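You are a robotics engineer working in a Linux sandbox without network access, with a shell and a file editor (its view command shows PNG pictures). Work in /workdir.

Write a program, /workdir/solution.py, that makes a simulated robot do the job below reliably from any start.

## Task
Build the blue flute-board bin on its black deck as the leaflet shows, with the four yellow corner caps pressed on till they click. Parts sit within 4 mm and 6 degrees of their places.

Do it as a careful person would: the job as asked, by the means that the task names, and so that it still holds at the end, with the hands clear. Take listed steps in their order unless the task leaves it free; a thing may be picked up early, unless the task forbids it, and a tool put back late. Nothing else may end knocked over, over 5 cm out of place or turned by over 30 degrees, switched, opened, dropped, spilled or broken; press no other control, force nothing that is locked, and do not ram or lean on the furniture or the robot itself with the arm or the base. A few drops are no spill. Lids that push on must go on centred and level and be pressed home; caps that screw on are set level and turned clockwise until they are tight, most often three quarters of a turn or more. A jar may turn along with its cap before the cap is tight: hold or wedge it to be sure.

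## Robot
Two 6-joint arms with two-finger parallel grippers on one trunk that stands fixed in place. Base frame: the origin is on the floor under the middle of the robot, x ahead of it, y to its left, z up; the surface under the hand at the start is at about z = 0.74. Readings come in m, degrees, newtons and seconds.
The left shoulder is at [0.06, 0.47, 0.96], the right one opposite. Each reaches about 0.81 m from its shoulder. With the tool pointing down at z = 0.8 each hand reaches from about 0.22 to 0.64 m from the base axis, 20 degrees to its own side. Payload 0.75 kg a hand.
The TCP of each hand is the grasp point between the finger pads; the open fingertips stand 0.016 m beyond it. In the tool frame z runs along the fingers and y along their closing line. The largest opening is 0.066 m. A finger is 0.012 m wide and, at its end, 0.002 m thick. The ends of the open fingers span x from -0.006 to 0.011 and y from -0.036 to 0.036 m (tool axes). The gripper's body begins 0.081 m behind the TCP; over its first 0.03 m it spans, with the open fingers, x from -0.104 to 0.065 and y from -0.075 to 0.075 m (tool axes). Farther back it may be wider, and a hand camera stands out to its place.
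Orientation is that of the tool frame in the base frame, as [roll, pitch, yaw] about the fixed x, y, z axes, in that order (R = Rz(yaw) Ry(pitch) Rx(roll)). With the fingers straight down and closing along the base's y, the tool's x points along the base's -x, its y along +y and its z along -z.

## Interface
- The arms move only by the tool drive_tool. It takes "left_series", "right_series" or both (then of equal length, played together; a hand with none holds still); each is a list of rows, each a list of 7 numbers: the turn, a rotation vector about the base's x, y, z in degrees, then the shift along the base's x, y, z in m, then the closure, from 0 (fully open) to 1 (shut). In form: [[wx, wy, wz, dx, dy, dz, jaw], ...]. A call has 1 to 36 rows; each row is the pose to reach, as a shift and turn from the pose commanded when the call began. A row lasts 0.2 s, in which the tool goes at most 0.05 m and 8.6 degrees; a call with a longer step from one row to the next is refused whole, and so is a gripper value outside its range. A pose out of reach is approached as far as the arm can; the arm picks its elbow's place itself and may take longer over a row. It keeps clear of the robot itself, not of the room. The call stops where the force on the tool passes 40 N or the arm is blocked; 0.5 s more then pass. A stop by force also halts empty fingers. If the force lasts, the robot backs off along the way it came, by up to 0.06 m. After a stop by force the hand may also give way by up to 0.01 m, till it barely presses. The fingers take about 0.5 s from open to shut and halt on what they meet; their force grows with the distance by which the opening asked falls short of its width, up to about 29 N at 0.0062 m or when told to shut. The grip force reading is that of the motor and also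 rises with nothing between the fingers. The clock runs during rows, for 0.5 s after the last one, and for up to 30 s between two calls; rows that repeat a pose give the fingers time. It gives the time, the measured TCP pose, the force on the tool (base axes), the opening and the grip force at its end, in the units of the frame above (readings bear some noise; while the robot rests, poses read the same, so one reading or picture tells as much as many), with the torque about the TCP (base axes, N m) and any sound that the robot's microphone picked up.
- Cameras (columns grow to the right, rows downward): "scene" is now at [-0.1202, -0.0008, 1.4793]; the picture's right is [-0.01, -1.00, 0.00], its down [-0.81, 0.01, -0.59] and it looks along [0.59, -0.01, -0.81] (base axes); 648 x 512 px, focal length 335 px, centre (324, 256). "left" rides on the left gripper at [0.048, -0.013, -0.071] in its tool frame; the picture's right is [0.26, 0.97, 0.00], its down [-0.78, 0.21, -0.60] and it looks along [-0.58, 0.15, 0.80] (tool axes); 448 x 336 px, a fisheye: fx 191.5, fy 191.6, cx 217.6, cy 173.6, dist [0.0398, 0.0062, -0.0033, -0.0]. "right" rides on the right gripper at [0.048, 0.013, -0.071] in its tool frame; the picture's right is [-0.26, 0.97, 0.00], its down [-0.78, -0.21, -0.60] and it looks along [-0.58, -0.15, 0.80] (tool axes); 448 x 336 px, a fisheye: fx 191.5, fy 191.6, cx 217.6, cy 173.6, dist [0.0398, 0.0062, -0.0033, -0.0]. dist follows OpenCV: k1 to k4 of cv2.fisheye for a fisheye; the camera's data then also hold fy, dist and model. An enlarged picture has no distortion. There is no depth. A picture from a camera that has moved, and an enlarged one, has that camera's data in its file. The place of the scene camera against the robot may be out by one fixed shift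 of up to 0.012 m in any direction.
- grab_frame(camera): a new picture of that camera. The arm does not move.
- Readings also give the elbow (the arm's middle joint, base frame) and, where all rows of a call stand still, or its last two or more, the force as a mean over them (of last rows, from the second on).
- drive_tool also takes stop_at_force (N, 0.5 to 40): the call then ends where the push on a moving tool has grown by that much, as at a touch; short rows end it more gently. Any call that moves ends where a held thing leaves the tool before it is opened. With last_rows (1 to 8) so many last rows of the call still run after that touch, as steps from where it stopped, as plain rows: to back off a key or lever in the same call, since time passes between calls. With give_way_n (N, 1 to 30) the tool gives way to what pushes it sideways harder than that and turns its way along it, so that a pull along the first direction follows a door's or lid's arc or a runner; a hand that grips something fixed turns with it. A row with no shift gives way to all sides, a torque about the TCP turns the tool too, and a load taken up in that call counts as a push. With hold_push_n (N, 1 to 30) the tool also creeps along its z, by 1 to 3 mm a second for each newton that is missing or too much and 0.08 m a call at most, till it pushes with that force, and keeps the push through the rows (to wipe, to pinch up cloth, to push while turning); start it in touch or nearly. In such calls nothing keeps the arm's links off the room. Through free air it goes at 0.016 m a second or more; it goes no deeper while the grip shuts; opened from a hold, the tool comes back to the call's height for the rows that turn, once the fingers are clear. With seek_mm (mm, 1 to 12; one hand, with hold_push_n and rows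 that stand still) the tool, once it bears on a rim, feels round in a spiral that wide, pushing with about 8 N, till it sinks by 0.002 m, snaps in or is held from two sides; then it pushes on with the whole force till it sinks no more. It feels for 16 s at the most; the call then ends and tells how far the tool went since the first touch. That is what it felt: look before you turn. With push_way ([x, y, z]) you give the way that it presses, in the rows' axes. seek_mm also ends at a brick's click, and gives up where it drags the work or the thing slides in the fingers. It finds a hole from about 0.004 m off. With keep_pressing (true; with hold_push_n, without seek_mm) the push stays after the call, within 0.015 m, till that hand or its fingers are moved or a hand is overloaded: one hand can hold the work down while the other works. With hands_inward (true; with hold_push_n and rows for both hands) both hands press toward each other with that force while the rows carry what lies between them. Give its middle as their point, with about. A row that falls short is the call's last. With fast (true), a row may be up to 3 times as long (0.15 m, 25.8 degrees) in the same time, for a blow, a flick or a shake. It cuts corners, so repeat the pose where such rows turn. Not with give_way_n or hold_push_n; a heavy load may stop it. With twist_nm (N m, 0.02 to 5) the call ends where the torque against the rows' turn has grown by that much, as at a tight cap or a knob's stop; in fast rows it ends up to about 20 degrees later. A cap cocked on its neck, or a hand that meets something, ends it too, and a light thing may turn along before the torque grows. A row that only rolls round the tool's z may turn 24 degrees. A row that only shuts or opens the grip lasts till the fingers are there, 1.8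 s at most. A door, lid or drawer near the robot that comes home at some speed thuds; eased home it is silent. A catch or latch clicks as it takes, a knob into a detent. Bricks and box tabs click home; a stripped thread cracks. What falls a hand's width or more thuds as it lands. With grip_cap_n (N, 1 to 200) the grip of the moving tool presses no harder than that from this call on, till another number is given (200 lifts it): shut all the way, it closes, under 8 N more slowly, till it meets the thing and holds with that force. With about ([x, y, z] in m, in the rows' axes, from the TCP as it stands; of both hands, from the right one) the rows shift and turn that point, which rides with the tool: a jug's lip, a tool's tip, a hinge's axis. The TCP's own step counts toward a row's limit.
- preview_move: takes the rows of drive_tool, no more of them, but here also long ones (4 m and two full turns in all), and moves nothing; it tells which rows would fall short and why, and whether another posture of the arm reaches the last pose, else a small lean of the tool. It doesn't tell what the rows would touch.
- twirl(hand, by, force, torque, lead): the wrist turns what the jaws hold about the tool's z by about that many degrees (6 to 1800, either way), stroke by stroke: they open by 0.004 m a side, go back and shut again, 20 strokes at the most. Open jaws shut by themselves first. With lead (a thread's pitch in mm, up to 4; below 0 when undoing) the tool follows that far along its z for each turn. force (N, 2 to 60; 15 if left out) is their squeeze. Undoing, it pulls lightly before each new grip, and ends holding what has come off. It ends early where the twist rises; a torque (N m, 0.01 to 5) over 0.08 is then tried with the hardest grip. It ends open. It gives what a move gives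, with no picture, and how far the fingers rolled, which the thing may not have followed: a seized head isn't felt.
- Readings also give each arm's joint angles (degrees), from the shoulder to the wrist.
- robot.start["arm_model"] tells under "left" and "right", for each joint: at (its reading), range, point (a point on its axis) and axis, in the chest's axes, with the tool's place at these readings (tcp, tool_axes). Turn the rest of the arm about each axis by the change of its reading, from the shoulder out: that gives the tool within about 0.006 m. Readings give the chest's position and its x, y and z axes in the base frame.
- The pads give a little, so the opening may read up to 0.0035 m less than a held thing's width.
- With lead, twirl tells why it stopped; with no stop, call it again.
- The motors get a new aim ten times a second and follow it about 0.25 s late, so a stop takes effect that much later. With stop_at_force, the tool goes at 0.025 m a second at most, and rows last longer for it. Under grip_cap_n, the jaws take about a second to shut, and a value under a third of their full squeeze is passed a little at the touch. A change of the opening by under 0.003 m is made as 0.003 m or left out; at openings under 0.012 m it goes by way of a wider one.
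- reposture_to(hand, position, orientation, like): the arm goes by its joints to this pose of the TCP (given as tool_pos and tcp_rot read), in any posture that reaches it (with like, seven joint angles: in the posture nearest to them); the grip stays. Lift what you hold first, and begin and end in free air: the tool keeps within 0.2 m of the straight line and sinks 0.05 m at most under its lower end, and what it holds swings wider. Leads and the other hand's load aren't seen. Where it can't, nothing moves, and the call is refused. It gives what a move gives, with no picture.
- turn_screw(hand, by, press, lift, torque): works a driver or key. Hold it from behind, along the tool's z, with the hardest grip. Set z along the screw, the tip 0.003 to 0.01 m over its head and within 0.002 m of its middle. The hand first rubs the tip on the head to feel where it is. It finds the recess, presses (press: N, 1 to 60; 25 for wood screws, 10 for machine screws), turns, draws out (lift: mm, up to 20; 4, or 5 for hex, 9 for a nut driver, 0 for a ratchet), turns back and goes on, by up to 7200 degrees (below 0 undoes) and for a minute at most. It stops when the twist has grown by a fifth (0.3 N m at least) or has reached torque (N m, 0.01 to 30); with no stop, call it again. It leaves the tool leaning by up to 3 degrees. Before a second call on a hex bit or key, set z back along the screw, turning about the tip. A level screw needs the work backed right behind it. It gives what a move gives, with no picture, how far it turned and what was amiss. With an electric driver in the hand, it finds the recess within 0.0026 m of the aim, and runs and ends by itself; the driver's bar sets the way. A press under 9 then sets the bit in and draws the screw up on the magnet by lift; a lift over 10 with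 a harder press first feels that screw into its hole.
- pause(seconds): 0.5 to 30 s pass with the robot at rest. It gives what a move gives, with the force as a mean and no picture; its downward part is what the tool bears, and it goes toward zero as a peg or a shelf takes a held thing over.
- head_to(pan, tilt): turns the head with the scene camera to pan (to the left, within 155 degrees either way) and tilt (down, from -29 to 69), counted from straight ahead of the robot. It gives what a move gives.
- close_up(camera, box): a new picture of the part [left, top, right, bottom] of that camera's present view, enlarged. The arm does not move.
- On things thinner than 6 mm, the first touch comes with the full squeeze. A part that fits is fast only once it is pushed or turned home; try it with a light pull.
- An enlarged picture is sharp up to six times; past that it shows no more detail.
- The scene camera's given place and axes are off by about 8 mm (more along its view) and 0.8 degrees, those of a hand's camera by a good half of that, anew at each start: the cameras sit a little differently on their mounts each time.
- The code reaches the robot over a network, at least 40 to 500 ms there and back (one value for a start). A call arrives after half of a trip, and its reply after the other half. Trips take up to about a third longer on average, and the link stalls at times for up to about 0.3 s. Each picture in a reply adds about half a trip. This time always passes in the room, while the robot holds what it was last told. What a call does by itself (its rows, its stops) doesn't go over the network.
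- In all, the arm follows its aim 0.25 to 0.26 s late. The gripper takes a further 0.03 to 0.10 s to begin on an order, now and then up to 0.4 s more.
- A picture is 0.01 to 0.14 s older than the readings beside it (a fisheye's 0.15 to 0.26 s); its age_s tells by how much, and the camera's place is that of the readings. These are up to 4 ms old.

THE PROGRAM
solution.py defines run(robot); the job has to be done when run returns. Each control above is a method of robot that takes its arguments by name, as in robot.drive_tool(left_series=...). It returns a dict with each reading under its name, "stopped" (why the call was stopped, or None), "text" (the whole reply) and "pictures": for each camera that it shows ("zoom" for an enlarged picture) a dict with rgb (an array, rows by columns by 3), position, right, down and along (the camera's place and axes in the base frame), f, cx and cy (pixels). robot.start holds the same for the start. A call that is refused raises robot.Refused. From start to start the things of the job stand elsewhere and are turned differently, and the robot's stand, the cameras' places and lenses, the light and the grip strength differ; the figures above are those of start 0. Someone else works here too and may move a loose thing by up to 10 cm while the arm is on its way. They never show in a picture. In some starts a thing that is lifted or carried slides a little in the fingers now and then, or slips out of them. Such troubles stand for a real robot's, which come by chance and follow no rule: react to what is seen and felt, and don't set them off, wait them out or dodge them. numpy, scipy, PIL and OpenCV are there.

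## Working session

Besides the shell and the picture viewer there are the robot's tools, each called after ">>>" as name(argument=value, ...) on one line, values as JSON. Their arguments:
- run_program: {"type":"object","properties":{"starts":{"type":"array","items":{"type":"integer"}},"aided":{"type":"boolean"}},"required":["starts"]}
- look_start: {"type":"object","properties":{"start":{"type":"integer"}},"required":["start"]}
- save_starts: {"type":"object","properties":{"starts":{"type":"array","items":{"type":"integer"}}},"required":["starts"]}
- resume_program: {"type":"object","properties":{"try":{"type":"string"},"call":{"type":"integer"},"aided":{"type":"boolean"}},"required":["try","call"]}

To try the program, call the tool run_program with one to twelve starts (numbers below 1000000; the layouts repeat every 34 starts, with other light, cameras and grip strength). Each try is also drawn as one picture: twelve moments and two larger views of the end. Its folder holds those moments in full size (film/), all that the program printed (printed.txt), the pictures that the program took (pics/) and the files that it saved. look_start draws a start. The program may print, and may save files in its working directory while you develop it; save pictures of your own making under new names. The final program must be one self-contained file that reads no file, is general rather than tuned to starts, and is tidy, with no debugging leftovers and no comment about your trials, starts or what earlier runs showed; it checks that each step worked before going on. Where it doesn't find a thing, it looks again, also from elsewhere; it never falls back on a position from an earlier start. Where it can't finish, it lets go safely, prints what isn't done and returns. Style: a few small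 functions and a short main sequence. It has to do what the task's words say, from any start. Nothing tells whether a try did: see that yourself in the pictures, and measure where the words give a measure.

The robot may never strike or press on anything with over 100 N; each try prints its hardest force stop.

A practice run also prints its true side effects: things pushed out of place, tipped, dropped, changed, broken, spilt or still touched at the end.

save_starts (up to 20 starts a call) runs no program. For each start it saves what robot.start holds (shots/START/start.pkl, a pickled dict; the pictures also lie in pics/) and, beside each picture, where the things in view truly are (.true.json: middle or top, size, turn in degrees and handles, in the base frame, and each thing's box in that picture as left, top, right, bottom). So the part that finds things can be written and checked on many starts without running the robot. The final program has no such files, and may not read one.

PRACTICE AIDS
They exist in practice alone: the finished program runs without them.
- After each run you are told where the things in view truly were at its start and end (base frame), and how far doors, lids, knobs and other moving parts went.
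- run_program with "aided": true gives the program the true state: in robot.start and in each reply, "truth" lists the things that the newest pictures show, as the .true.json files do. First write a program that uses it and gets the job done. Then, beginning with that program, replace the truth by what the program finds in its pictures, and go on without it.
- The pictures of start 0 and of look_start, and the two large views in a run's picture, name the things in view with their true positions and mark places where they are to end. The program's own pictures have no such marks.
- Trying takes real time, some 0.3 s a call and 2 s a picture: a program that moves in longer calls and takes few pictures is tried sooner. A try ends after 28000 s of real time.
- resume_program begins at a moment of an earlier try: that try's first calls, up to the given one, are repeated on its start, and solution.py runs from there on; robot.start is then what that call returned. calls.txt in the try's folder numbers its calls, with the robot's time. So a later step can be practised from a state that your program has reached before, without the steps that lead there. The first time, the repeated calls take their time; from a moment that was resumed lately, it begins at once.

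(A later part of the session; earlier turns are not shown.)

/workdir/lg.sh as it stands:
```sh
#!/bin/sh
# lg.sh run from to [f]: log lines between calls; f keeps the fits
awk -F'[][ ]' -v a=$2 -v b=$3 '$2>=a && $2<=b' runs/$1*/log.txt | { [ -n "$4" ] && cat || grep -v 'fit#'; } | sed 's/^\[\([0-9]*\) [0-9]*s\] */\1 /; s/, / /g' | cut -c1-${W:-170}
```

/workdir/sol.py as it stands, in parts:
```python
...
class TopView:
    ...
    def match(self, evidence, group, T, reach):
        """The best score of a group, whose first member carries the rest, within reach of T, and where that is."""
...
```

View /workdir/v/m.png

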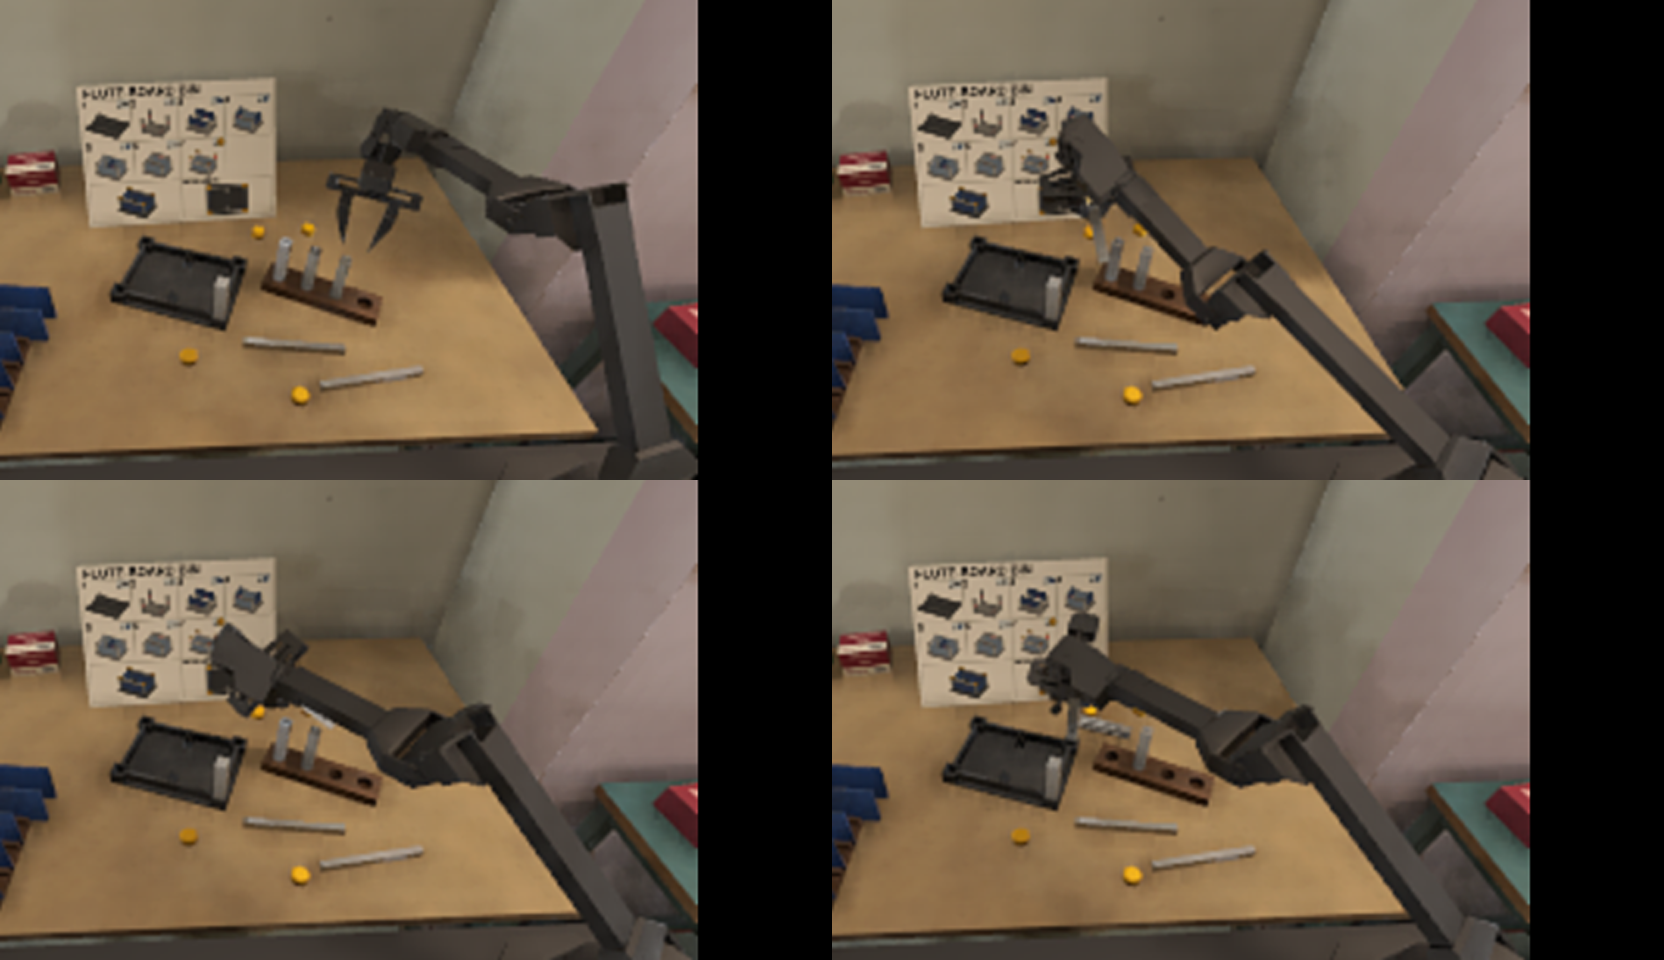

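```bash
cd /workdir && cat > st.py <<'E'
"""st.py runs...: looks per insertion against posture"""
import sys,glob,re,numpy as np
R=[]
for run in sys.argv[1:]:
  for f in sorted(glob.glob(f'runs/{run}*/log.txt')):
    cur=None
    for l in open(f):
        m=re.match(r'\[(\d+) \d+s\] INSERT (.*?) \(.*joints \[(.*)\]',l)
        if m: cur=[f[5:-8],int(m[1]),m[2],[int(v) for v in m[3].split(',')],0,'']; R.append(cur); on=True
        elif cur and on and ' offset ' in l: cur[4]+=1
        elif cur and on and 'TROUBLE' in l: cur[5]='X'; on=False
        elif cur and ' press ' in l: on=False
J=np.array([r[3] for r in R]); N=np.array([(r[4]-1)/(1+(r[2]=='divider')) for r in R])
for name,k,edges in (('bend',2,[0,25,32,40,55,75,100,140]),('pitch',4,[0,25,32,40,55,75,120]),('rise',1,[-30,20,40,55,65,90])):
    print(name,' | '.join('%d-%d: n%d %.1f'%(a,b,((J[:,k]>=a)&(J[:,k]<b)).sum(),N[(J[:,k]>=a)&(J[:,k]<b)].mean()) for a,b in zip(edges,edges[1:]) if ((J[:,k]>=a)&(J[:,k]<b)).any()))
for k in sorted({r[2] for r in R}): print(k,'%.1f'%np.mean([n for r,n in zip(R,N) if r[2]==k]),end='; ')
print()
for r,n in zip(R,N):
    if n>=9 or r[5]: print(*r)
E
python3 st.py 028 029; grep -h says runs/029*/log.txt | grep -v 'snap' | cut -c1-120; W=150 ./lg.sh 029_start17 0 330 | cut -c1-130
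```

```text
bend 0-25: n1 12.0 | 25-32: n1 7.0 | 32-40: n10 3.5 | 40-55: n39 3.9 | 55-75: n36 5.2 | 75-100: n29 4.3 | 100-140: n7 6.6
pitch 0-25: n2 11.5 | 25-32: n5 5.0 | 32-40: n5 4.6 | 40-55: n39 4.2 | 55-75: n68 4.4 | 75-120: n4 6.5
rise -30-20: n2 5.5 | 20-40: n28 5.0 | 40-55: n46 4.8 | 55-65: n38 3.9 | 65-90: n9 5.1
cap 4.0; channel 3.9; divider 4.7; long wall 3.8; post 5.9; short wall 3.3; 
028_start5 35 post [56, 51, 74, 60, 23, -74] 15 X
028_start5 114 post [60, 50, 73, 44, 16, -51] 10 
029_start17 41 post [-14, 45, 73, -20, 59, 83] 14 X
029_start17 116 post [-14, 45, 73, -22, 59, 87] 14 X
029_start17 191 post [-13, 45, 74, -24, 59, 88] 14 X
029_start17 265 post [-13, 45, 74, -25, 59, 90] 13 X
029_start17 335 post [-12, 45, 74, -27, 59, 91] 13 
029_start17 438 post [-61, 29, 104, 43, 42, -94] 10 
029_start17 634 post [-10, 15, 135, -101, 28, 134] 10 
029_start17 780 long wall [-28, 33, 92, -4, 48, 26] 10 
029_start17 978 divider [-43, 35, 92, 13, 52, -89] 20 X
029_start17 1372 cap [-55, 20, 104, 10, 49, -41] 14 
029_start9 104 post [41, 74, 20, -28, 75, 64] 13 X
[525 578s]   says ["left hand out of reach, approached as far as the arm can: row 3 (row 3: the arm would meet the robot
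[526 578s]   says ["left hand out of reach, approached as far as the arm can: row 1 (row 1: the arm would meet the robot
[527 579s]   says ["left hand out of reach, approached as far as the arm can: row 1 (row 1: the arm would meet the robot
[528 579s]   says ["left hand out of reach, approached as far as the arm can: row 1 (row 1: the arm would meet the robot
[532 581s]   says ["left hand out of reach, approached as far as the arm can: row 1 (row 1: the arm would meet the robot
[533 581s]   says ["left hand out of reach, approached as far as the arm can: row 1 (row 1: the arm would meet the robot
[534 582s]   says ["left hand out of reach, approached as far as the arm can: row 1 (row 1: the arm would meet the robot
[535 582s]   says ["left hand out of reach, approached as far as the arm can: row 1 (row 1: the arm would meet the robot
[703 752s]   says ['stopped in row 7 (right hand): the held thing left the tool; the commanded pose is now the measured 
[106 158s]   says ['stopped in row 30 (right hand): the force on the tool passed its limit at 40 N (the readings are fro
[107 160s]   says ['stopped (right hand): the force on the tool passed its limit at 40 N (the readings are from after th
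[108 162s]   says ['stopped in row 1 (right hand): the force on the tool passed its limit at 40 N (the readings are from
[109 163s]   says ['stopped (right hand): the force on the tool passed its limit at 40 N (the readings are from after th
[114 171s]   says ['stopped in row 2 (right hand): the force on the tool passed its limit at 40 N (the readings are from
8 SURVEY
12 TAKE left post (501,29,-101) lean 20 head -11 tilt 0 cost 1.1
41 INSERT post (100,70,180) joints [-14 45 73 -20 59 83]
47 offset [0.1 2.7 148.6 0.4 1.2 1.2] grip [-0.7 -0.4 -1.1] lean [0.0 0.0] Fz 1.1
52 offset [-3.1 -2.3 28.3 -0.1 0.1 1.0] grip [-0.5 -0.9 -1.5] lean [0.0 0.0] Fz 4.4
57 offset [-1.9 1.5 29.4 0.2 0.2 -0.2] grip [-0.3 -1.2 -1.6] lean [0.0 -0.0] Fz 4.7
62 offset [-2.3 0.3 27.6 0.3 0.4 0.1] grip [-0.3 -1.3 -1.6] lean [0.0 0.0] Fz 5.1
67 offset [-1.0 0.6 28.7 0.3 0.1 -0.1] grip [-0.4 -1.2 -1.6] lean [0.0 0.0] Fz 5.4
71 offset [-3.0 1.5 22.7 -0.2 0.5 0.5] grip [-0.5 -1.2 -0.8] lean [0.0 0.0] Fz 15.7
76 offset [-2.0 -0.1 27.1 -0.0 0.2 0.1] grip [-0.6 -1.1 -0.7] lean [0.0 0.0] Fz 3.7
81 offset [-1.6 -0.3 27.7 0.0 0.2 -0.0] grip [-0.6 -1.2 -0.7] lean [0.0 0.0] Fz 3.8
86 offset [-2.2 0.4 29.0 0.2 0.6 0.2] grip [-0.5 -1.3 -0.7] lean [0.0 0.0] Fz 4.7
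91 offset [-3.1 1.2 28.7 0.5 0.3 0.0] grip [-0.4 -1.4 -0.8] lean [0.0 0.0] Fz 4.3
96 offset [-1.8 -0.4 27.9 -0.1 0.2 0.2] grip [-0.5 -1.2 -0.7] lean [-0.0 0.0] Fz 4.8
100 offset [-3.8 0.6 22.6 0.1 0.4 0.9] grip [-0.6 -1.3 -0.3] lean [0.0 0.0] Fz 16.7
105 offset [-1.5 1.8 28.3 0.4 0.1 -0.0] grip [-0.4 -1.5 -0.4] lean [-0.0 0.0] Fz 4.5
109 offset [-3.8 1.5 22.6 0.1 0.7 0.3] grip [-0.7 -1.3 0.0] lean [0.0 0.0] Fz 12.6
109 TROUBLE the post does not enter its seat
112 SURVEY
116 DIFFERS ['post(248,567,-111) e[6.0 11.0 4.0] a2 tilt20']
116 INSERT post (100,70,180) joints [-14 45 73 -22 59 87]
122 offset [1.7 2.4 143.7 0.2 0.6 -1.3] grip [-1.3 -0.4 0.4] lean [0.0 0.0] Fz -5.4
127 offset [-1.8 -1.6 27.6 -0.5 0.0 0.9] grip [-0.9 -0.9 0.2] lean [0.0 0.0] Fz 4.1
132 offset [-1.5 0.6 28.2 -0.0 0.3 -0.2] grip [-1.0 -0.9 0.2] lean [-0.0 0.0] Fz 4.2
137 offset [-1.8 0.3 29.4 0.0 0.1 -0.0] grip [-0.9 -1.0 0.1] lean [0.0 0.0] Fz 3.9
142 offset [-1.8 -0.1 27.8 -0.1 -0.0 0.0] grip [-0.8 -1.1 0.1] lean [0.0 0.0] Fz 4.0
147 offset [-2.3 1.1 28.5 0.1 0.5 0.0] grip [-0.8 -1.1 0.1] lean [-0.0 0.0] Fz 5.2
152 offset [-0.9 -0.2 28.0 0.0 -0.2 -0.0] grip [-0.8 -1.1 0.1] lean [0.0 0.0] Fz 4.7
156 offset [-4.2 1.3 22.6 -0.2 0.4 0.7] grip [-0.9 -1.3 0.8] lean [-0.0 -0.0] Fz 17.2
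161 offset [-1.6 -0.7 26.5 -0.1 -0.0 0.0] grip [-0.9 -1.2 0.8] lean [-0.0 0.0] Fz 4.0
165 offset [-4.5 0.9 22.6 -0.1 0.6 0.8] grip [-1.0 -1.3 1.3] lean [0.0 0.0] Fz 15.2
170 offset [-2.4 1.0 30.2 0.1 0.4 -0.0] grip [-1.0 -1.1 1.4] lean [0.0 -0.0] Fz 4.1
175 offset [-2.0 0.3 28.5 -0.1 0.3 -0.3] grip [-1.1 -1.1 1.4] lean [0.0 0.0] Fz 3.8
180 offset [-2.1 1.0 28.2 0.1 0.6 0.1] grip [-1.1 -1.0 1.4] lean [-0.0 0.0] Fz 4.0
184 offset [-2.6 1.1 22.6 0.3 0.7 0.1] grip [-0.9 -1.4 1.4] lean [0.0 -0.0] Fz 9.6
184 TROUBLE the post does not enter its seat
187 SURVEY
191 DIFFERS ['post(247,566,-111) e[6.0 11.0 3.0] a2 tilt21']
191 INSERT post (100,70,180) joints [-13 45 74 -24 59 88]
196 offset [2.6 2.0 144.7 0.5 0.4 -1.1] grip [-1.5 -0.5 1.8] lean [0.0 -0.0] Fz -4.8
201 offset [-1.5 -2.4 25.4 -0.3 -0.1 1.0] grip [-1.1 -1.2 1.5] lean [-0.0 -0.0] Fz 2.0
206 offset [-0.7 1.2 28.3 -0.2 0.1 -0.2] grip [-1.1 -1.1 1.5] lean [-0.0 0.0] Fz 5.9
211 offset [-2.2 -0.3 29.8 0.2 0.3 -0.1] grip [-1.0 -1.3 1.4] lean [0.0 0.0] Fz 5.4
216 offset [-2.3 3.0 28.6 0.4 0.5 -0.0] grip [-0.9 -1.4 1.4] lean [0.0 0.0] Fz 3.9
221 offset [-1.8 0.5 29.0 -0.1 0.4 -0.1] grip [-1.1 -1.0 1.5] lean [0.0 0.0] Fz 4.1
226 offset [-1.3 -0.5 28.0 -0.0 0.0 0.1] grip [-1.1 -1.1 1.5] lean [0.0 0.0] Fz 2.7
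230 offset [-3.7 0.8 22.7 -0.2 0.3 0.6] grip [-1.1 -1.3 2.1] lean [0.0 -0.0] Fz 16.0
235 offset [-1.5 -0.6 29.6 -0.1 0.2 -0.0] grip [-1.2 -1.2 2.2] lean [0.0 -0.0] Fz 3.4
239 offset [-3.5 0.6 22.6 0.3 0.5 0.4] grip [-1.1 -1.4 2.2] lean [0.0 0.0] Fz 10.9
244 offset [-1.2 0.5 27.8 -0.1 0.2 -0.2] grip [-1.3 -1.1 2.3] lean [0.0 0.0] Fz 3.6
248 offset [-4.0 1.5 22.6 0.2 0.4 0.5] grip [-1.3 -1.3 2.7] lean [0.0 0.0] Fz 13.7
253 offset [-2.0 1.4 29.0 0.3 0.4 -0.3] grip [-1.2 -1.4 2.7] lean [0.0 -0.0] Fz 4.7
258 offset [-2.2 1.6 29.5 0.2 0.4 0.1] grip [-1.2 -1.4 2.8] lean [0.0 -0.0] Fz 4.5
258 TROUBLE the post does not enter its seat
261 SURVEY
265 DIFFERS ['post(249,566,-111) e[6.0 11.0 4.0] a2 tilt23']
265 INSERT post (100,70,180) joints [-13 45 74 -25 59 90]
270 offset [3.2 1.3 145.4 0.1 0.2 -0.9] grip [-1.7 -1.4 3.1] lean [0.0 -0.0] Fz -5.5
275 offset [0.6 -1.7 24.0 -0.4 -0.1 0.7] grip [-1.4 -1.2 2.8] lean [0.0 -0.0] Fz 1.9
280 offset [-1.6 -0.5 29.4 0.1 0.3 0.1] grip [-1.4 -1.0 2.9] lean [-0.0 -0.0] Fz 4.7
285 offset [1.5 0.3 26.5 -0.2 -0.4 0.1] grip [-1.4 -1.0 2.9] lean [0.0 0.0] Fz 2.5
290 offset [-3.5 0.5 28.4 0.3 0.4 0.2] grip [-1.3 -1.3 2.8] lean [0.0 0.0] Fz 3.9
295 offset [-1.1 1.6 27.4 -0.0 0.1 -0.1] grip [-1.4 -1.1 2.9] lean [-0.0 0.0] Fz 3.8
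300 offset [-3.2 0.1 28.9 -0.0 0.4 -0.2] grip [-1.5 -0.9 3.0] lean [-0.0 0.0] Fz 4.8
305 offset [-2.4 0.5 27.7 0.0 0.1 0.3] grip [-1.4 -1.0 2.9] lean [0.0 0.0] Fz 4.8
310 offset [-1.6 1.0 29.2 0.2 0.5 -0.2] grip [-1.3 -1.2 2.8] lean [0.0 -0.0] Fz 5.6
314 offset [-3.6 1.7 22.4 0.1 0.7 0.1] grip [-1.5 -1.0 3.2] lean [0.0 0.0] Fz 15.9
319 offset [-2.4 0.2 28.9 -0.0 0.4 0.2] grip [-1.6 -0.8 3.3] lean [0.0 -0.0] Fz 5.0
324 offset [-0.7 -0.3 26.6 -0.1 -0.0 -0.0] grip [-1.6 -0.9 3.3] lean [-0.0 0.0] Fz 2.9
328 offset [-3.9 1.6 22.5 -0.0 0.6 0.4] grip [-1.6 -0.9 3.7] lean [0.0 0.0] Fz 15.1
328 TROUBLE the post does not enter its seat
```

```bash
cd /workdir && wc -l src/*.py && cat src/a_geometry.py src/c_arms.py
```

```text
  211 src/a_geometry.py
  206 src/b_vision.py
  218 src/c_arms.py
   66 src/d_parts.py
   36 src/e_maps.py
  163 src/f_survey.py
  182 src/g_planning.py
  225 src/h_handling.py
   84 src/i_main.py
 1391 total
"""Builds the flute-board bin. Lengths are in millimetres and angles in degrees throughout."""
import itertools
from collections import namedtuple
from contextlib import suppress

import cv2
import numpy as np
from scipy.ndimage import maximum_filter1d
from scipy.sparse import csr_matrix
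from scipy.sparse.csgraph import dijkstra
from scipy.spatial import ConvexHull, cKDTree
from scipy.spatial.transform import Rotation

inv, norm = np.linalg.inv, np.linalg.norm
TABLE = 740.0


class Trouble(Exception):
    """A step has not worked."""


# ---------------------------------------------------------------- poses

def stack(*values):
    return np.stack(np.broadcast_arrays(*values), -1).astype(float)


def pose(place=(0, 0, 0), turn=(0, 0, 0)):
    """A 4x4 pose from a place and a rotation vector, or an array of them from arrays."""
    place, turn = np.broadcast_arrays(place, np.radians(turn))
    T = np.zeros((*place.shape[:-1], 4, 4))
    T[..., :3, :3] = Rotation.from_rotvec(turn.reshape(-1, 3).copy()).as_matrix().reshape(*turn.shape, 3)
    T[..., :3, 3], T[..., 3, 3] = place, 1
    return T


def shift(x=0.0, y=0.0, z=0.0):
    return pose(stack(x, y, z))


def spin(x=0.0, y=0.0, z=0.0):
    return pose(turn=stack(x, y, z))


def apply(T, points):
    return np.asarray(points, float) @ T[:3, :3].T + T[:3, 3]


def unit(vectors):
    return vectors / (norm(vectors, axis=-1, keepdims=True) + 1e-12)


def turn_between(A, B):
    """The rotation vector, in the base's axes, that takes pose A to pose B."""
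    return Rotation.from_matrix(B[:3, :3] @ A[:3, :3].T).as_rotvec(degrees=True)


def heading(vector):
    return np.degrees(np.arctan2(vector[..., 1], vector[..., 0]))


def arccos(value):
    return np.degrees(np.arccos(np.clip(value, -1, 1)))


def placed(T, place):
    """The pose T, moved to another place."""
    T = T.copy()
    T[..., :3, 3] = place
    return T


def raised(T, height):
    return shift(z=max(0, height - T[2, 3])) @ T


def on_table(x, y, yaw):
    return pose(stack(x, y, TABLE), stack(0, 0, yaw))


# ---------------------------------------------------------------- shapes

def box(x, y, z):
    return np.array(list(itertools.product(x, y, z)), float)


def lathe(profile, sides=20):
    angles = np.arange(sides) * 2 * np.pi / sides
    return np.array([[r * np.cos(a), r * np.sin(a), z] for r, z in profile for a in angles])


class Shape:
    """A union of convex pieces: `coloured` ones, `plain` ones that show only edges, and `bulk` that only hides things."""

    def __init__(self, coloured=(), plain=(), bulk=(), step=1.5):
        hulls = [ConvexHull(p) for p in [*coloured, *plain, *bulk]]
        self.planes = [np.unique(h.equations.round(6), axis=0) for h in hulls]
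        self.pieces, self.coloured = [h.points for h in hulls], coloured
        self.corners = np.vstack(self.pieces)
        self.middle = (self.corners.min(0) + self.corners.max(0)) / 2
        self.radius = norm(self.corners - self.middle, axis=1).max()
        rows = np.array([[*row, k] for k in range(len(hulls) - len(bulk)) for row in self.edge_samples(hulls[k], step)])
        rows = rows.reshape(-1, 14)
        for k, planes in enumerate(self.planes):
            for a, b in ((6, 9), (9, 6)):
                beside = rows[:, :3] + 0.2 * rows[:, a:a + 3] - 0.1 * rows[:, b:b + 3]
                rows = rows[((beside @ planes[:, :3].T + planes[:, 3]).max(1) > 0) | (rows[:, 13] == k)]
        self.points, self.tangents, self.face1, self.face2 = (rows[:, k:k + 3] for k in (0, 3, 6, 9))
        self.spacing, self.has_colour = rows[:, 12], rows[:, 13] < len(coloured)

    @staticmethod
    def edge_samples(hull, step):
        normals = hull.equations[:, :3]
        for i, j in np.ndindex(hull.neighbors.shape):
            other = hull.neighbors[i, j]
            if other > i and normals[i] @ normals[other] < 0.9999:
                a, b = hull.points[np.delete(hull.simplices[i], j)]
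                count = max(1, round(norm(b - a) / step))
                for t in (np.arange(count) + 0.5) / count:
                    yield [*(a + (b - a) * t), *unit(b - a), *normals[i], *normals[other], norm(b - a) / count]

    def hides(self, eye, points):
        """Which of the points the shape hides from the eye."""
        rays = points - eye
        length = norm(rays, axis=1)
        along = np.clip(rays @ (self.middle - eye) / length ** 2, 0, 1)
        near = np.flatnonzero(norm(eye + rays * along[:, None] - self.middle, axis=1) < self.radius)
        hidden = np.zeros(len(points), bool)
        for planes in self.planes if len(near) else ():
            slope = planes[:, :3] @ rays[near].T + 1e-9
            cut = -(planes[:, :3] @ eye + planes[:, 3] + 0.05)[:, None] / slope
            enter, leave = np.where(slope < 0, cut, 0).max(0), np.where(slope > 0, cut, 1).min(0)
            hidden[near] |= enter < np.minimum(leave, 1 - 0.3 / length[near])
        return hidden

    def skin(self, step):
        """Points spread over the faces."""
        points = box(*(np.linspace(a, b, int((b - a) / step) + 2) for a, b in zip(self.corners.min(0), self.corners.max(0))))
        depth = np.min([(points @ planes[:, :3].T + planes[:, 3]).max(1) for planes in self.planes], 0)
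        return np.vstack([self.corners, points[(depth < 0.5) & (depth > -step)]])


def deck_shape():
    pieces = [box((-114.5, 114.5), (-84.5, 84.5), (0, 5.3))]
    for s in (1, -1):
        pieces += [box((-89.9, 89.9), (66.15 * s, 73.85 * s), (0, 27.5)),
                   box((96.15 * s, 103.85 * s), (-59.9, 59.9), (0, 27.5))]
    for sx, sy, s in itertools.product((1, -1), repeat=3):
        rim = ((-14.5, 14.5), (10.1 * s, 14.5 * s))
        pieces += [box(*sides, (0, 28)) + [100 * sx, 70 * sy, 0] for sides in (rim, rim[::-1])]
    clips = [box((3.6 * sx, 5.2 * sx), (39.4 * sy, 66.2 * sy), (0, 26)) for sx in (1, -1) for sy in (1, -1)]
    return Shape(pieces + clips)


def post_shape():
    """The grooves face +x and +y."""
    shaft = (22, 112)
    return Shape([box((-10, 4.7), (-10, 4.7), shaft), box((-10, 10), (-10, -2.35), shaft),
                  box((-10, -2.35), (-10, 10), shaft), box((2.35, 10), (2.35, 10), shaft),
                  box((-9.75, 9.75), (-9.75, 9.75), (0, 22)), lathe([(3.9, 112), (3.9, 118), (2.8, 121)])], step=1)


def wall_shape(length, height):
    end = length / 2
    return Shape([np.vstack([box((-end, end), (-2, 2), (3, height)), box((3 - end, end - 3), (-2, 2), (0,))])])


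def channel_shape():
    """Its sides mirror what is round it."""
    legs = [np.vstack([box((-89, 89), (2.3 * s, 6 * s), (3, 15)), box((-89, 89), (4.3 * s, 6 * s), (0,))]) for s in (1, -1)]
    return Shape([box((-89, 89), (-6, 6), (14, 16))], legs)


def rack_shape():
    ribs = [box((-59.7, 59.7), (y + 3 * s, y + 11.5 * s), (0, 22)) for y in range(-100, 101, 50) for s in (1, -1)]
    return Shape([box((-59.7, 59.7), (-117, 117), (0, 7)), *ribs])


def finger_shape(side):
    tip = np.vstack([box((-2.4, 7.4), (0.1, 1.8), (16.2,)), box((-19.1, 16.6), (4.75, 22.3), (-30,))])
    root = np.vstack([box((-19.5, 18), (4.5, 23), (-29,)), box((-27, 29), (4, 28), (-40, -54))])
    slide = box((-27, 22), (4, 28), (-54, -70))
    return Shape([tip * [1, side, 1]], bulk=[root * [1, side, 1], slide * [1, side, 1]], step=1)


FINGERS = [finger_shape(1), finger_shape(-1)]
GRIPPER = Shape(bulk=[box((-40, 28), (-78, 78), (-97, -68)), box((-45, 30), (-30, 30), (-215, -97)),
                      box((-128, -45), (-25, 25), (-136, -90))])
HAND_CAMERA = Shape(bulk=[box((-12, 12), (-12, 12), (-22, 0))])
PLATFORM = Shape(bulk=[box((-300, 160), (-620, 620), (810, 850))])
LINK = Shape(bulk=[box((-38, 38), (-38, 38), (-25, 325))])


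class Body:
    """Something with a pose, which may ride on another body."""

    def __init__(self, name, shape=None, colour=None, local=None, parent=None):
        self.name, self.shape, self.colour, self.parent = name, shape, colour, parent
        self.local = np.eye(4) if local is None else local

    @property
    def T(self):
        return self.parent.T @ self.local if self.parent else self.local

    def ride_on(self, parent):
        self.local = inv(parent.T) @ self.T if parent else self.T
        self.parent = parent

    def rides_on(self, other):
        return self is other or (self.parent is not None and self.parent.rides_on(other))


# ---------------------------------------------------------------- arms

UPPER_ARM, FOREARM, HAND = 305.8, 300.0, 199.7
SAG = np.array([0, -1.52, -0.38, 0, -0.05, 0])
FRICTION = np.array([0.14, 1.22, 0.32, 0.18, 0.23, 0.18])
STIFFNESS = np.array([5.2, 5.2, 5.2, 2, 2, 2])  # N m for each degree
STRETCH = 601.0  # from shoulder to wrist
OPENING = 66.0


def grip_pose(towards=0.0, lean=0.0):
    """Fingers down with the camera behind them as seen along the heading `towards`, leaning ahead by `lean`."""
    return spin(z=towards) @ spin(y=180 - lean)


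class Arm:
    def __init__(self, rig, side):
        self.rig, self.side = rig, side
        self.shoulder = 1000 * (np.array(rig.reply['chest position']) + rig.reply['arm_model'][side]['point'][1])
        self.error, self.closure = np.eye(4), 0.0
        self.learnt, self.command, self.anchored = np.zeros(6), None, False
        self.hand = Body(side + ' hand', GRIPPER, 'black')
        self.grip = Body('grip', parent=self.hand)
        self.fingers = [Body('finger', shape, 'finger', parent=self.hand) for shape in FINGERS]
        self.links = [Body('link', LINK, 'black'), Body('link', LINK, 'black')]
        self.update(rig.reply)
        self.camera = Camera(side, rig.reply['pictures'][side], self.hand)
        self.solids = [self.hand, *self.fingers, *self.links, Body('camera', HAND_CAMERA, 'black', parent=self.camera)]

    def update(self, reply):
        turn = Rotation.from_euler('xyz', reply[self.side + '_tcp_rot'], degrees=True).as_rotvec(degrees=True)
        self.reading = pose(1000 * np.array(reply[self.side + '_tool_pos']), turn)
        self.joints = self.inverse(self.reading)
        self.opening = 1000 * reply[self.side + '_opening']
        self.force = np.array(reply[self.side + '_ft_force'])
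        self.hand.local = self.corrected(self.reading, self.error)
        for finger, side in zip(self.fingers, (1, -1)):
            finger.local = shift(y=side * self.opening / 2)
        self.links[0].local, self.links[1].local = self.forward(self.joints)[:2]

    def forward(self, q):
        """Poses of the upper arm, the forearm and the tool."""
        turns = spin(y=q * [0, 1, 1, 0, 1, 0], z=q * [1, 0, 0, 1, 0, 1])
        upper = placed(turns[0] @ turns[1], self.shoulder)
        fore = placed(upper @ turns[2], apply(upper, (0, 0, UPPER_ARM)))
        wrist = placed(fore @ turns[3] @ turns[4] @ turns[5], apply(fore, (0, 0, FOREARM)))
        return upper, fore, placed(wrist, apply(wrist, (0, 0, HAND)))

    def wrist(self, T):
        return T[..., :3, 3] - HAND * T[..., :3, 2] - self.shoulder

    def inverse(self, T):
        wrist = self.wrist(T)
        span = norm(wrist, axis=-1)
        bend = arccos((span ** 2 - UPPER_ARM ** 2 - FOREARM ** 2) / (2 * UPPER_ARM * FOREARM))
        rise = arccos(wrist[..., 2] / span) - arccos((span ** 2 + UPPER_ARM ** 2 - FOREARM ** 2) / (2 * UPPER_ARM * span))
        R = spin(y=-rise - bend) @ spin(z=-heading(wrist)) @ T
        return stack(heading(wrist), rise, bend, heading(R[..., 2]), arccos(R[..., 2, 2]), heading(R[..., 2, :2] * [-1, 1]))

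    def own_axes(self, T):
        return pose(T[..., :3, 3], stack(0, 0, heading(T[..., :3, 3] - self.shoulder)))

    def corrected(self, T, error):
        """Applies an error of the readings, which is kept in axes that turn with the arm."""
        axes = self.own_axes(T)
        return axes @ error @ inv(axes) @ T

    def learn(self):
        """Takes the hand's fitted pose as the truth behind the present reading."""
        axes = self.own_axes(self.reading)
        self.error = inv(axes) @ self.hand.local @ inv(self.reading) @ axes

    def joints_for(self, T):
        """Joint angles that put the hand at T, leaning it where the arm is too short."""
        aim = self.corrected(T, inv(self.error))
        aim = aim @ inv(self.corrected(aim, self.error)) @ T
        out = aim[:3, 3] - self.shoulder
        lean = arccos(aim[:3, 2] @ unit(out)) - arccos((out @ out + HAND ** 2 - STRETCH ** 2) / (2 * HAND * norm(out)))
        return self.inverse(placed(pose(turn=unit(np.cross(aim[:3, 2], out)) * max(lean, 0)) @ aim, aim[:3, 3]))

    def line(self, T, speed):
        """Joint angles, row by row, that take the tool straight to T."""
        start, end = self.joints, self.joints_for(T)
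        steps = [self.forward(q)[2] for q in np.linspace(start, end, 9)]
        a, b = steps[0][:3, 3], steps[-1][:3, 3]
        turn = 8 * max(norm(turn_between(A, B)) for A, B in zip(steps, steps[1:]))
        count = int(max(norm(b - a) / speed, turn / min(6.5, speed / 2))) + 1
        return [self.inverse(placed(self.forward(start + (end - start) * t)[2], a + (b - a) * t))
                for t in np.linspace(0, 1, count + 1)[1:]]

    def trail(self, q, way):
        """By how much each joint stays behind its command as it turns that way."""
        weight = np.ones(6)
        weight[1] = (UPPER_ARM * np.sin(np.radians(q[1])) + FOREARM * np.sin(np.radians(q[1] + q[2]))) / 500
        return (SAG + way * FRICTION) * weight + self.learnt

    def play(self, commands, **options):
        """Commands one set of joint angles after the other; tells whether all were played."""
        for first in range(0, len(commands), 30):
            poses = [self.forward(q)[2] for q in commands[first:first + 30]]
            rows = [[*turn_between(self.command, T), *(T - self.command)[:3, 3] / 1000, self.closure] for T in poses]
            reply = self.rig.drive(**{self.side + '_series': rows + rows[-1:]}, fast=not options, **options)
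            self.command = poses[-1]
            if reply['stopped'] or 'out of reach' in reply['text']:
                self.command, self.anchored = self.forward(self.joints + SAG)[2], False
                return False
        return True

    def follow(self, path, free=True, **options):
        """Leads each joint along the path by what it trails; in `free` air it learns how much that is."""
        lead, last, way, commands = self.inverse(self.command) - self.joints, self.joints, np.zeros(6), []
        for q in path:
            moving = abs(q - last) > 0.04
            way, last = np.where(moving, np.sign(q - last), way), np.where(moving, q, last)
            commands.append(q + np.where(way, self.trail(q, way), lead))
        if self.play(commands, **options) and free:
            self.learnt = np.clip(self.learnt + 0.5 * (path[-1] - self.joints) * abs(way), -1, 1)

    def move(self, T, speed=40, **options):
        self.learnt *= self.anchored * np.exp(-norm(T[:3, 3] - self.hand.T[:3, 3]) / 300)
        self.follow(self.line(T, speed), **options)

    def press(self, force):
        """Pushes straight down with that force through the joints' springs, then eases off."""
        heights = np.array([self.forward(self.joints + step)[2][2, 3] for step in np.eye(7, 6) / 10])
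        levers = np.degrees(heights[6] - heights[:6]) / 100
        lead, slack = self.inverse(self.command) - self.joints, self.joints + self.trail(self.joints, np.clip(levers * 20, -1, 1))
        if self.play([slack + part * force * levers / STIFFNESS for part in (0.2, 0.4, 0.6, 0.8, 1, 1)]):
            self.play([self.joints + lead])

    def anchor(self):
        """Commands the present pose outright, which is needed at the start and after a stop."""
        if not self.anchored:
            self.command = self.forward(self.joints + SAG)[2]
            angles = Rotation.from_matrix(self.command[:3, :3]).as_euler('xyz', degrees=True)
            self.rig.take(self.rig.robot.reposture_to(
                hand=self.side, position=list(self.command[:3, 3] / 1000), orientation=list(angles)))
            self.anchored = True

    def settle(self, T, within=1.5, tries=4):
        """Moves to T and corrects till the tool is that near it."""
        for _ in range(tries):
            self.move(T, 15)
            if norm(self.hand.T[:3, 3] - T[:3, 3]) < within and norm(turn_between(self.hand.T, T)) < 1:
                break

    def open_to(self, width, **options):
        self.closure = float(np.clip(1 - width / OPENING, 0, 1))
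        return self.rig.drive(**{self.side + '_series': [[0, 0, 0, 0, 0, 0, self.closure]] * 2}, **options)


class Rig:
    """The robot with its cameras, and the things it knows of."""

    def __init__(self, robot):
        self.robot, self.reply, self.things = robot, robot.start, []
        self.floor, self.room, self.clicked = None, None, False
        self.platform = Body('platform', PLATFORM, 'black')
        self.scene = Camera('scene', robot.start['pictures']['scene'])
        self.arms = self.left, self.right = Arm(self, 'left'), Arm(self, 'right')

    def take(self, reply):
        self.reply, self.clicked = reply, self.clicked or any(sound in reply['text'] for sound in ('click', 'snap'))
        for arm in self.arms:
            arm.update(reply)
        return reply

    def drive(self, **arguments):
        return self.take(self.robot.drive_tool(**arguments))

    def all(self, kind):
        return [thing for thing in self.things if thing.kind is kind]

    def seated(self, kind):
        return [part for part in self.all(kind) if part.seat is not None]

    @property
    def deck(self):
        return self.all(DECK)[0]

    def holder(self, thing):
        return next((arm for arm in self.arms if thing.parent is arm.grip), None)

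    def on(self, base):
        """The things that ride on the base, after the base itself."""
        return sorted((thing for thing in self.things if thing.rides_on(base)), key=lambda thing: thing is not base)

    def loose(self):
        return [thing for thing in self.things if thing.kind.holds and not thing.parent]

    def solids(self):
        return [*self.things, self.platform, *self.left.solids, *self.right.solids]

    def picture(self, camera, points=None, margin=12):
        """A new picture: the whole view, or an enlargement round the points."""
        if points is None:
            return Picture(camera, self.robot.grab_frame(camera=camera.name)['pictures'][camera.name])
        size = camera.first.size
        pixels = np.clip(camera.first.project(points), 0, size)
        shape = size / size[0] if camera is self.scene else np.ones(2)
        half = shape * np.clip(((np.ptp(pixels, axis=0) / 2 + margin) / shape).max(), size[0] / 12, size[1] / 2 - 1)
        middle = np.clip((pixels.min(0) + pixels.max(0)) / 2, half, size - half)
        corners = [int(v) for v in (*(middle - half), *(middle + half))]
        return Picture(camera, self.robot.close_up(camera=camera.name, box=corners)['pictures']['zoom'])

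    def fit(self, pictures, bodies, free, reach=0):
        matches = fit(pictures, bodies, free, self.solids(), reach)
        self.accept({})
        return matches

    def accept(self, poses):
        """Gives the bodies these poses, and learns from the hands' poses how far their readings are out."""
        for body, local in poses.items():
            body.local = local
        for arm in self.arms:
            arm.learn()
```

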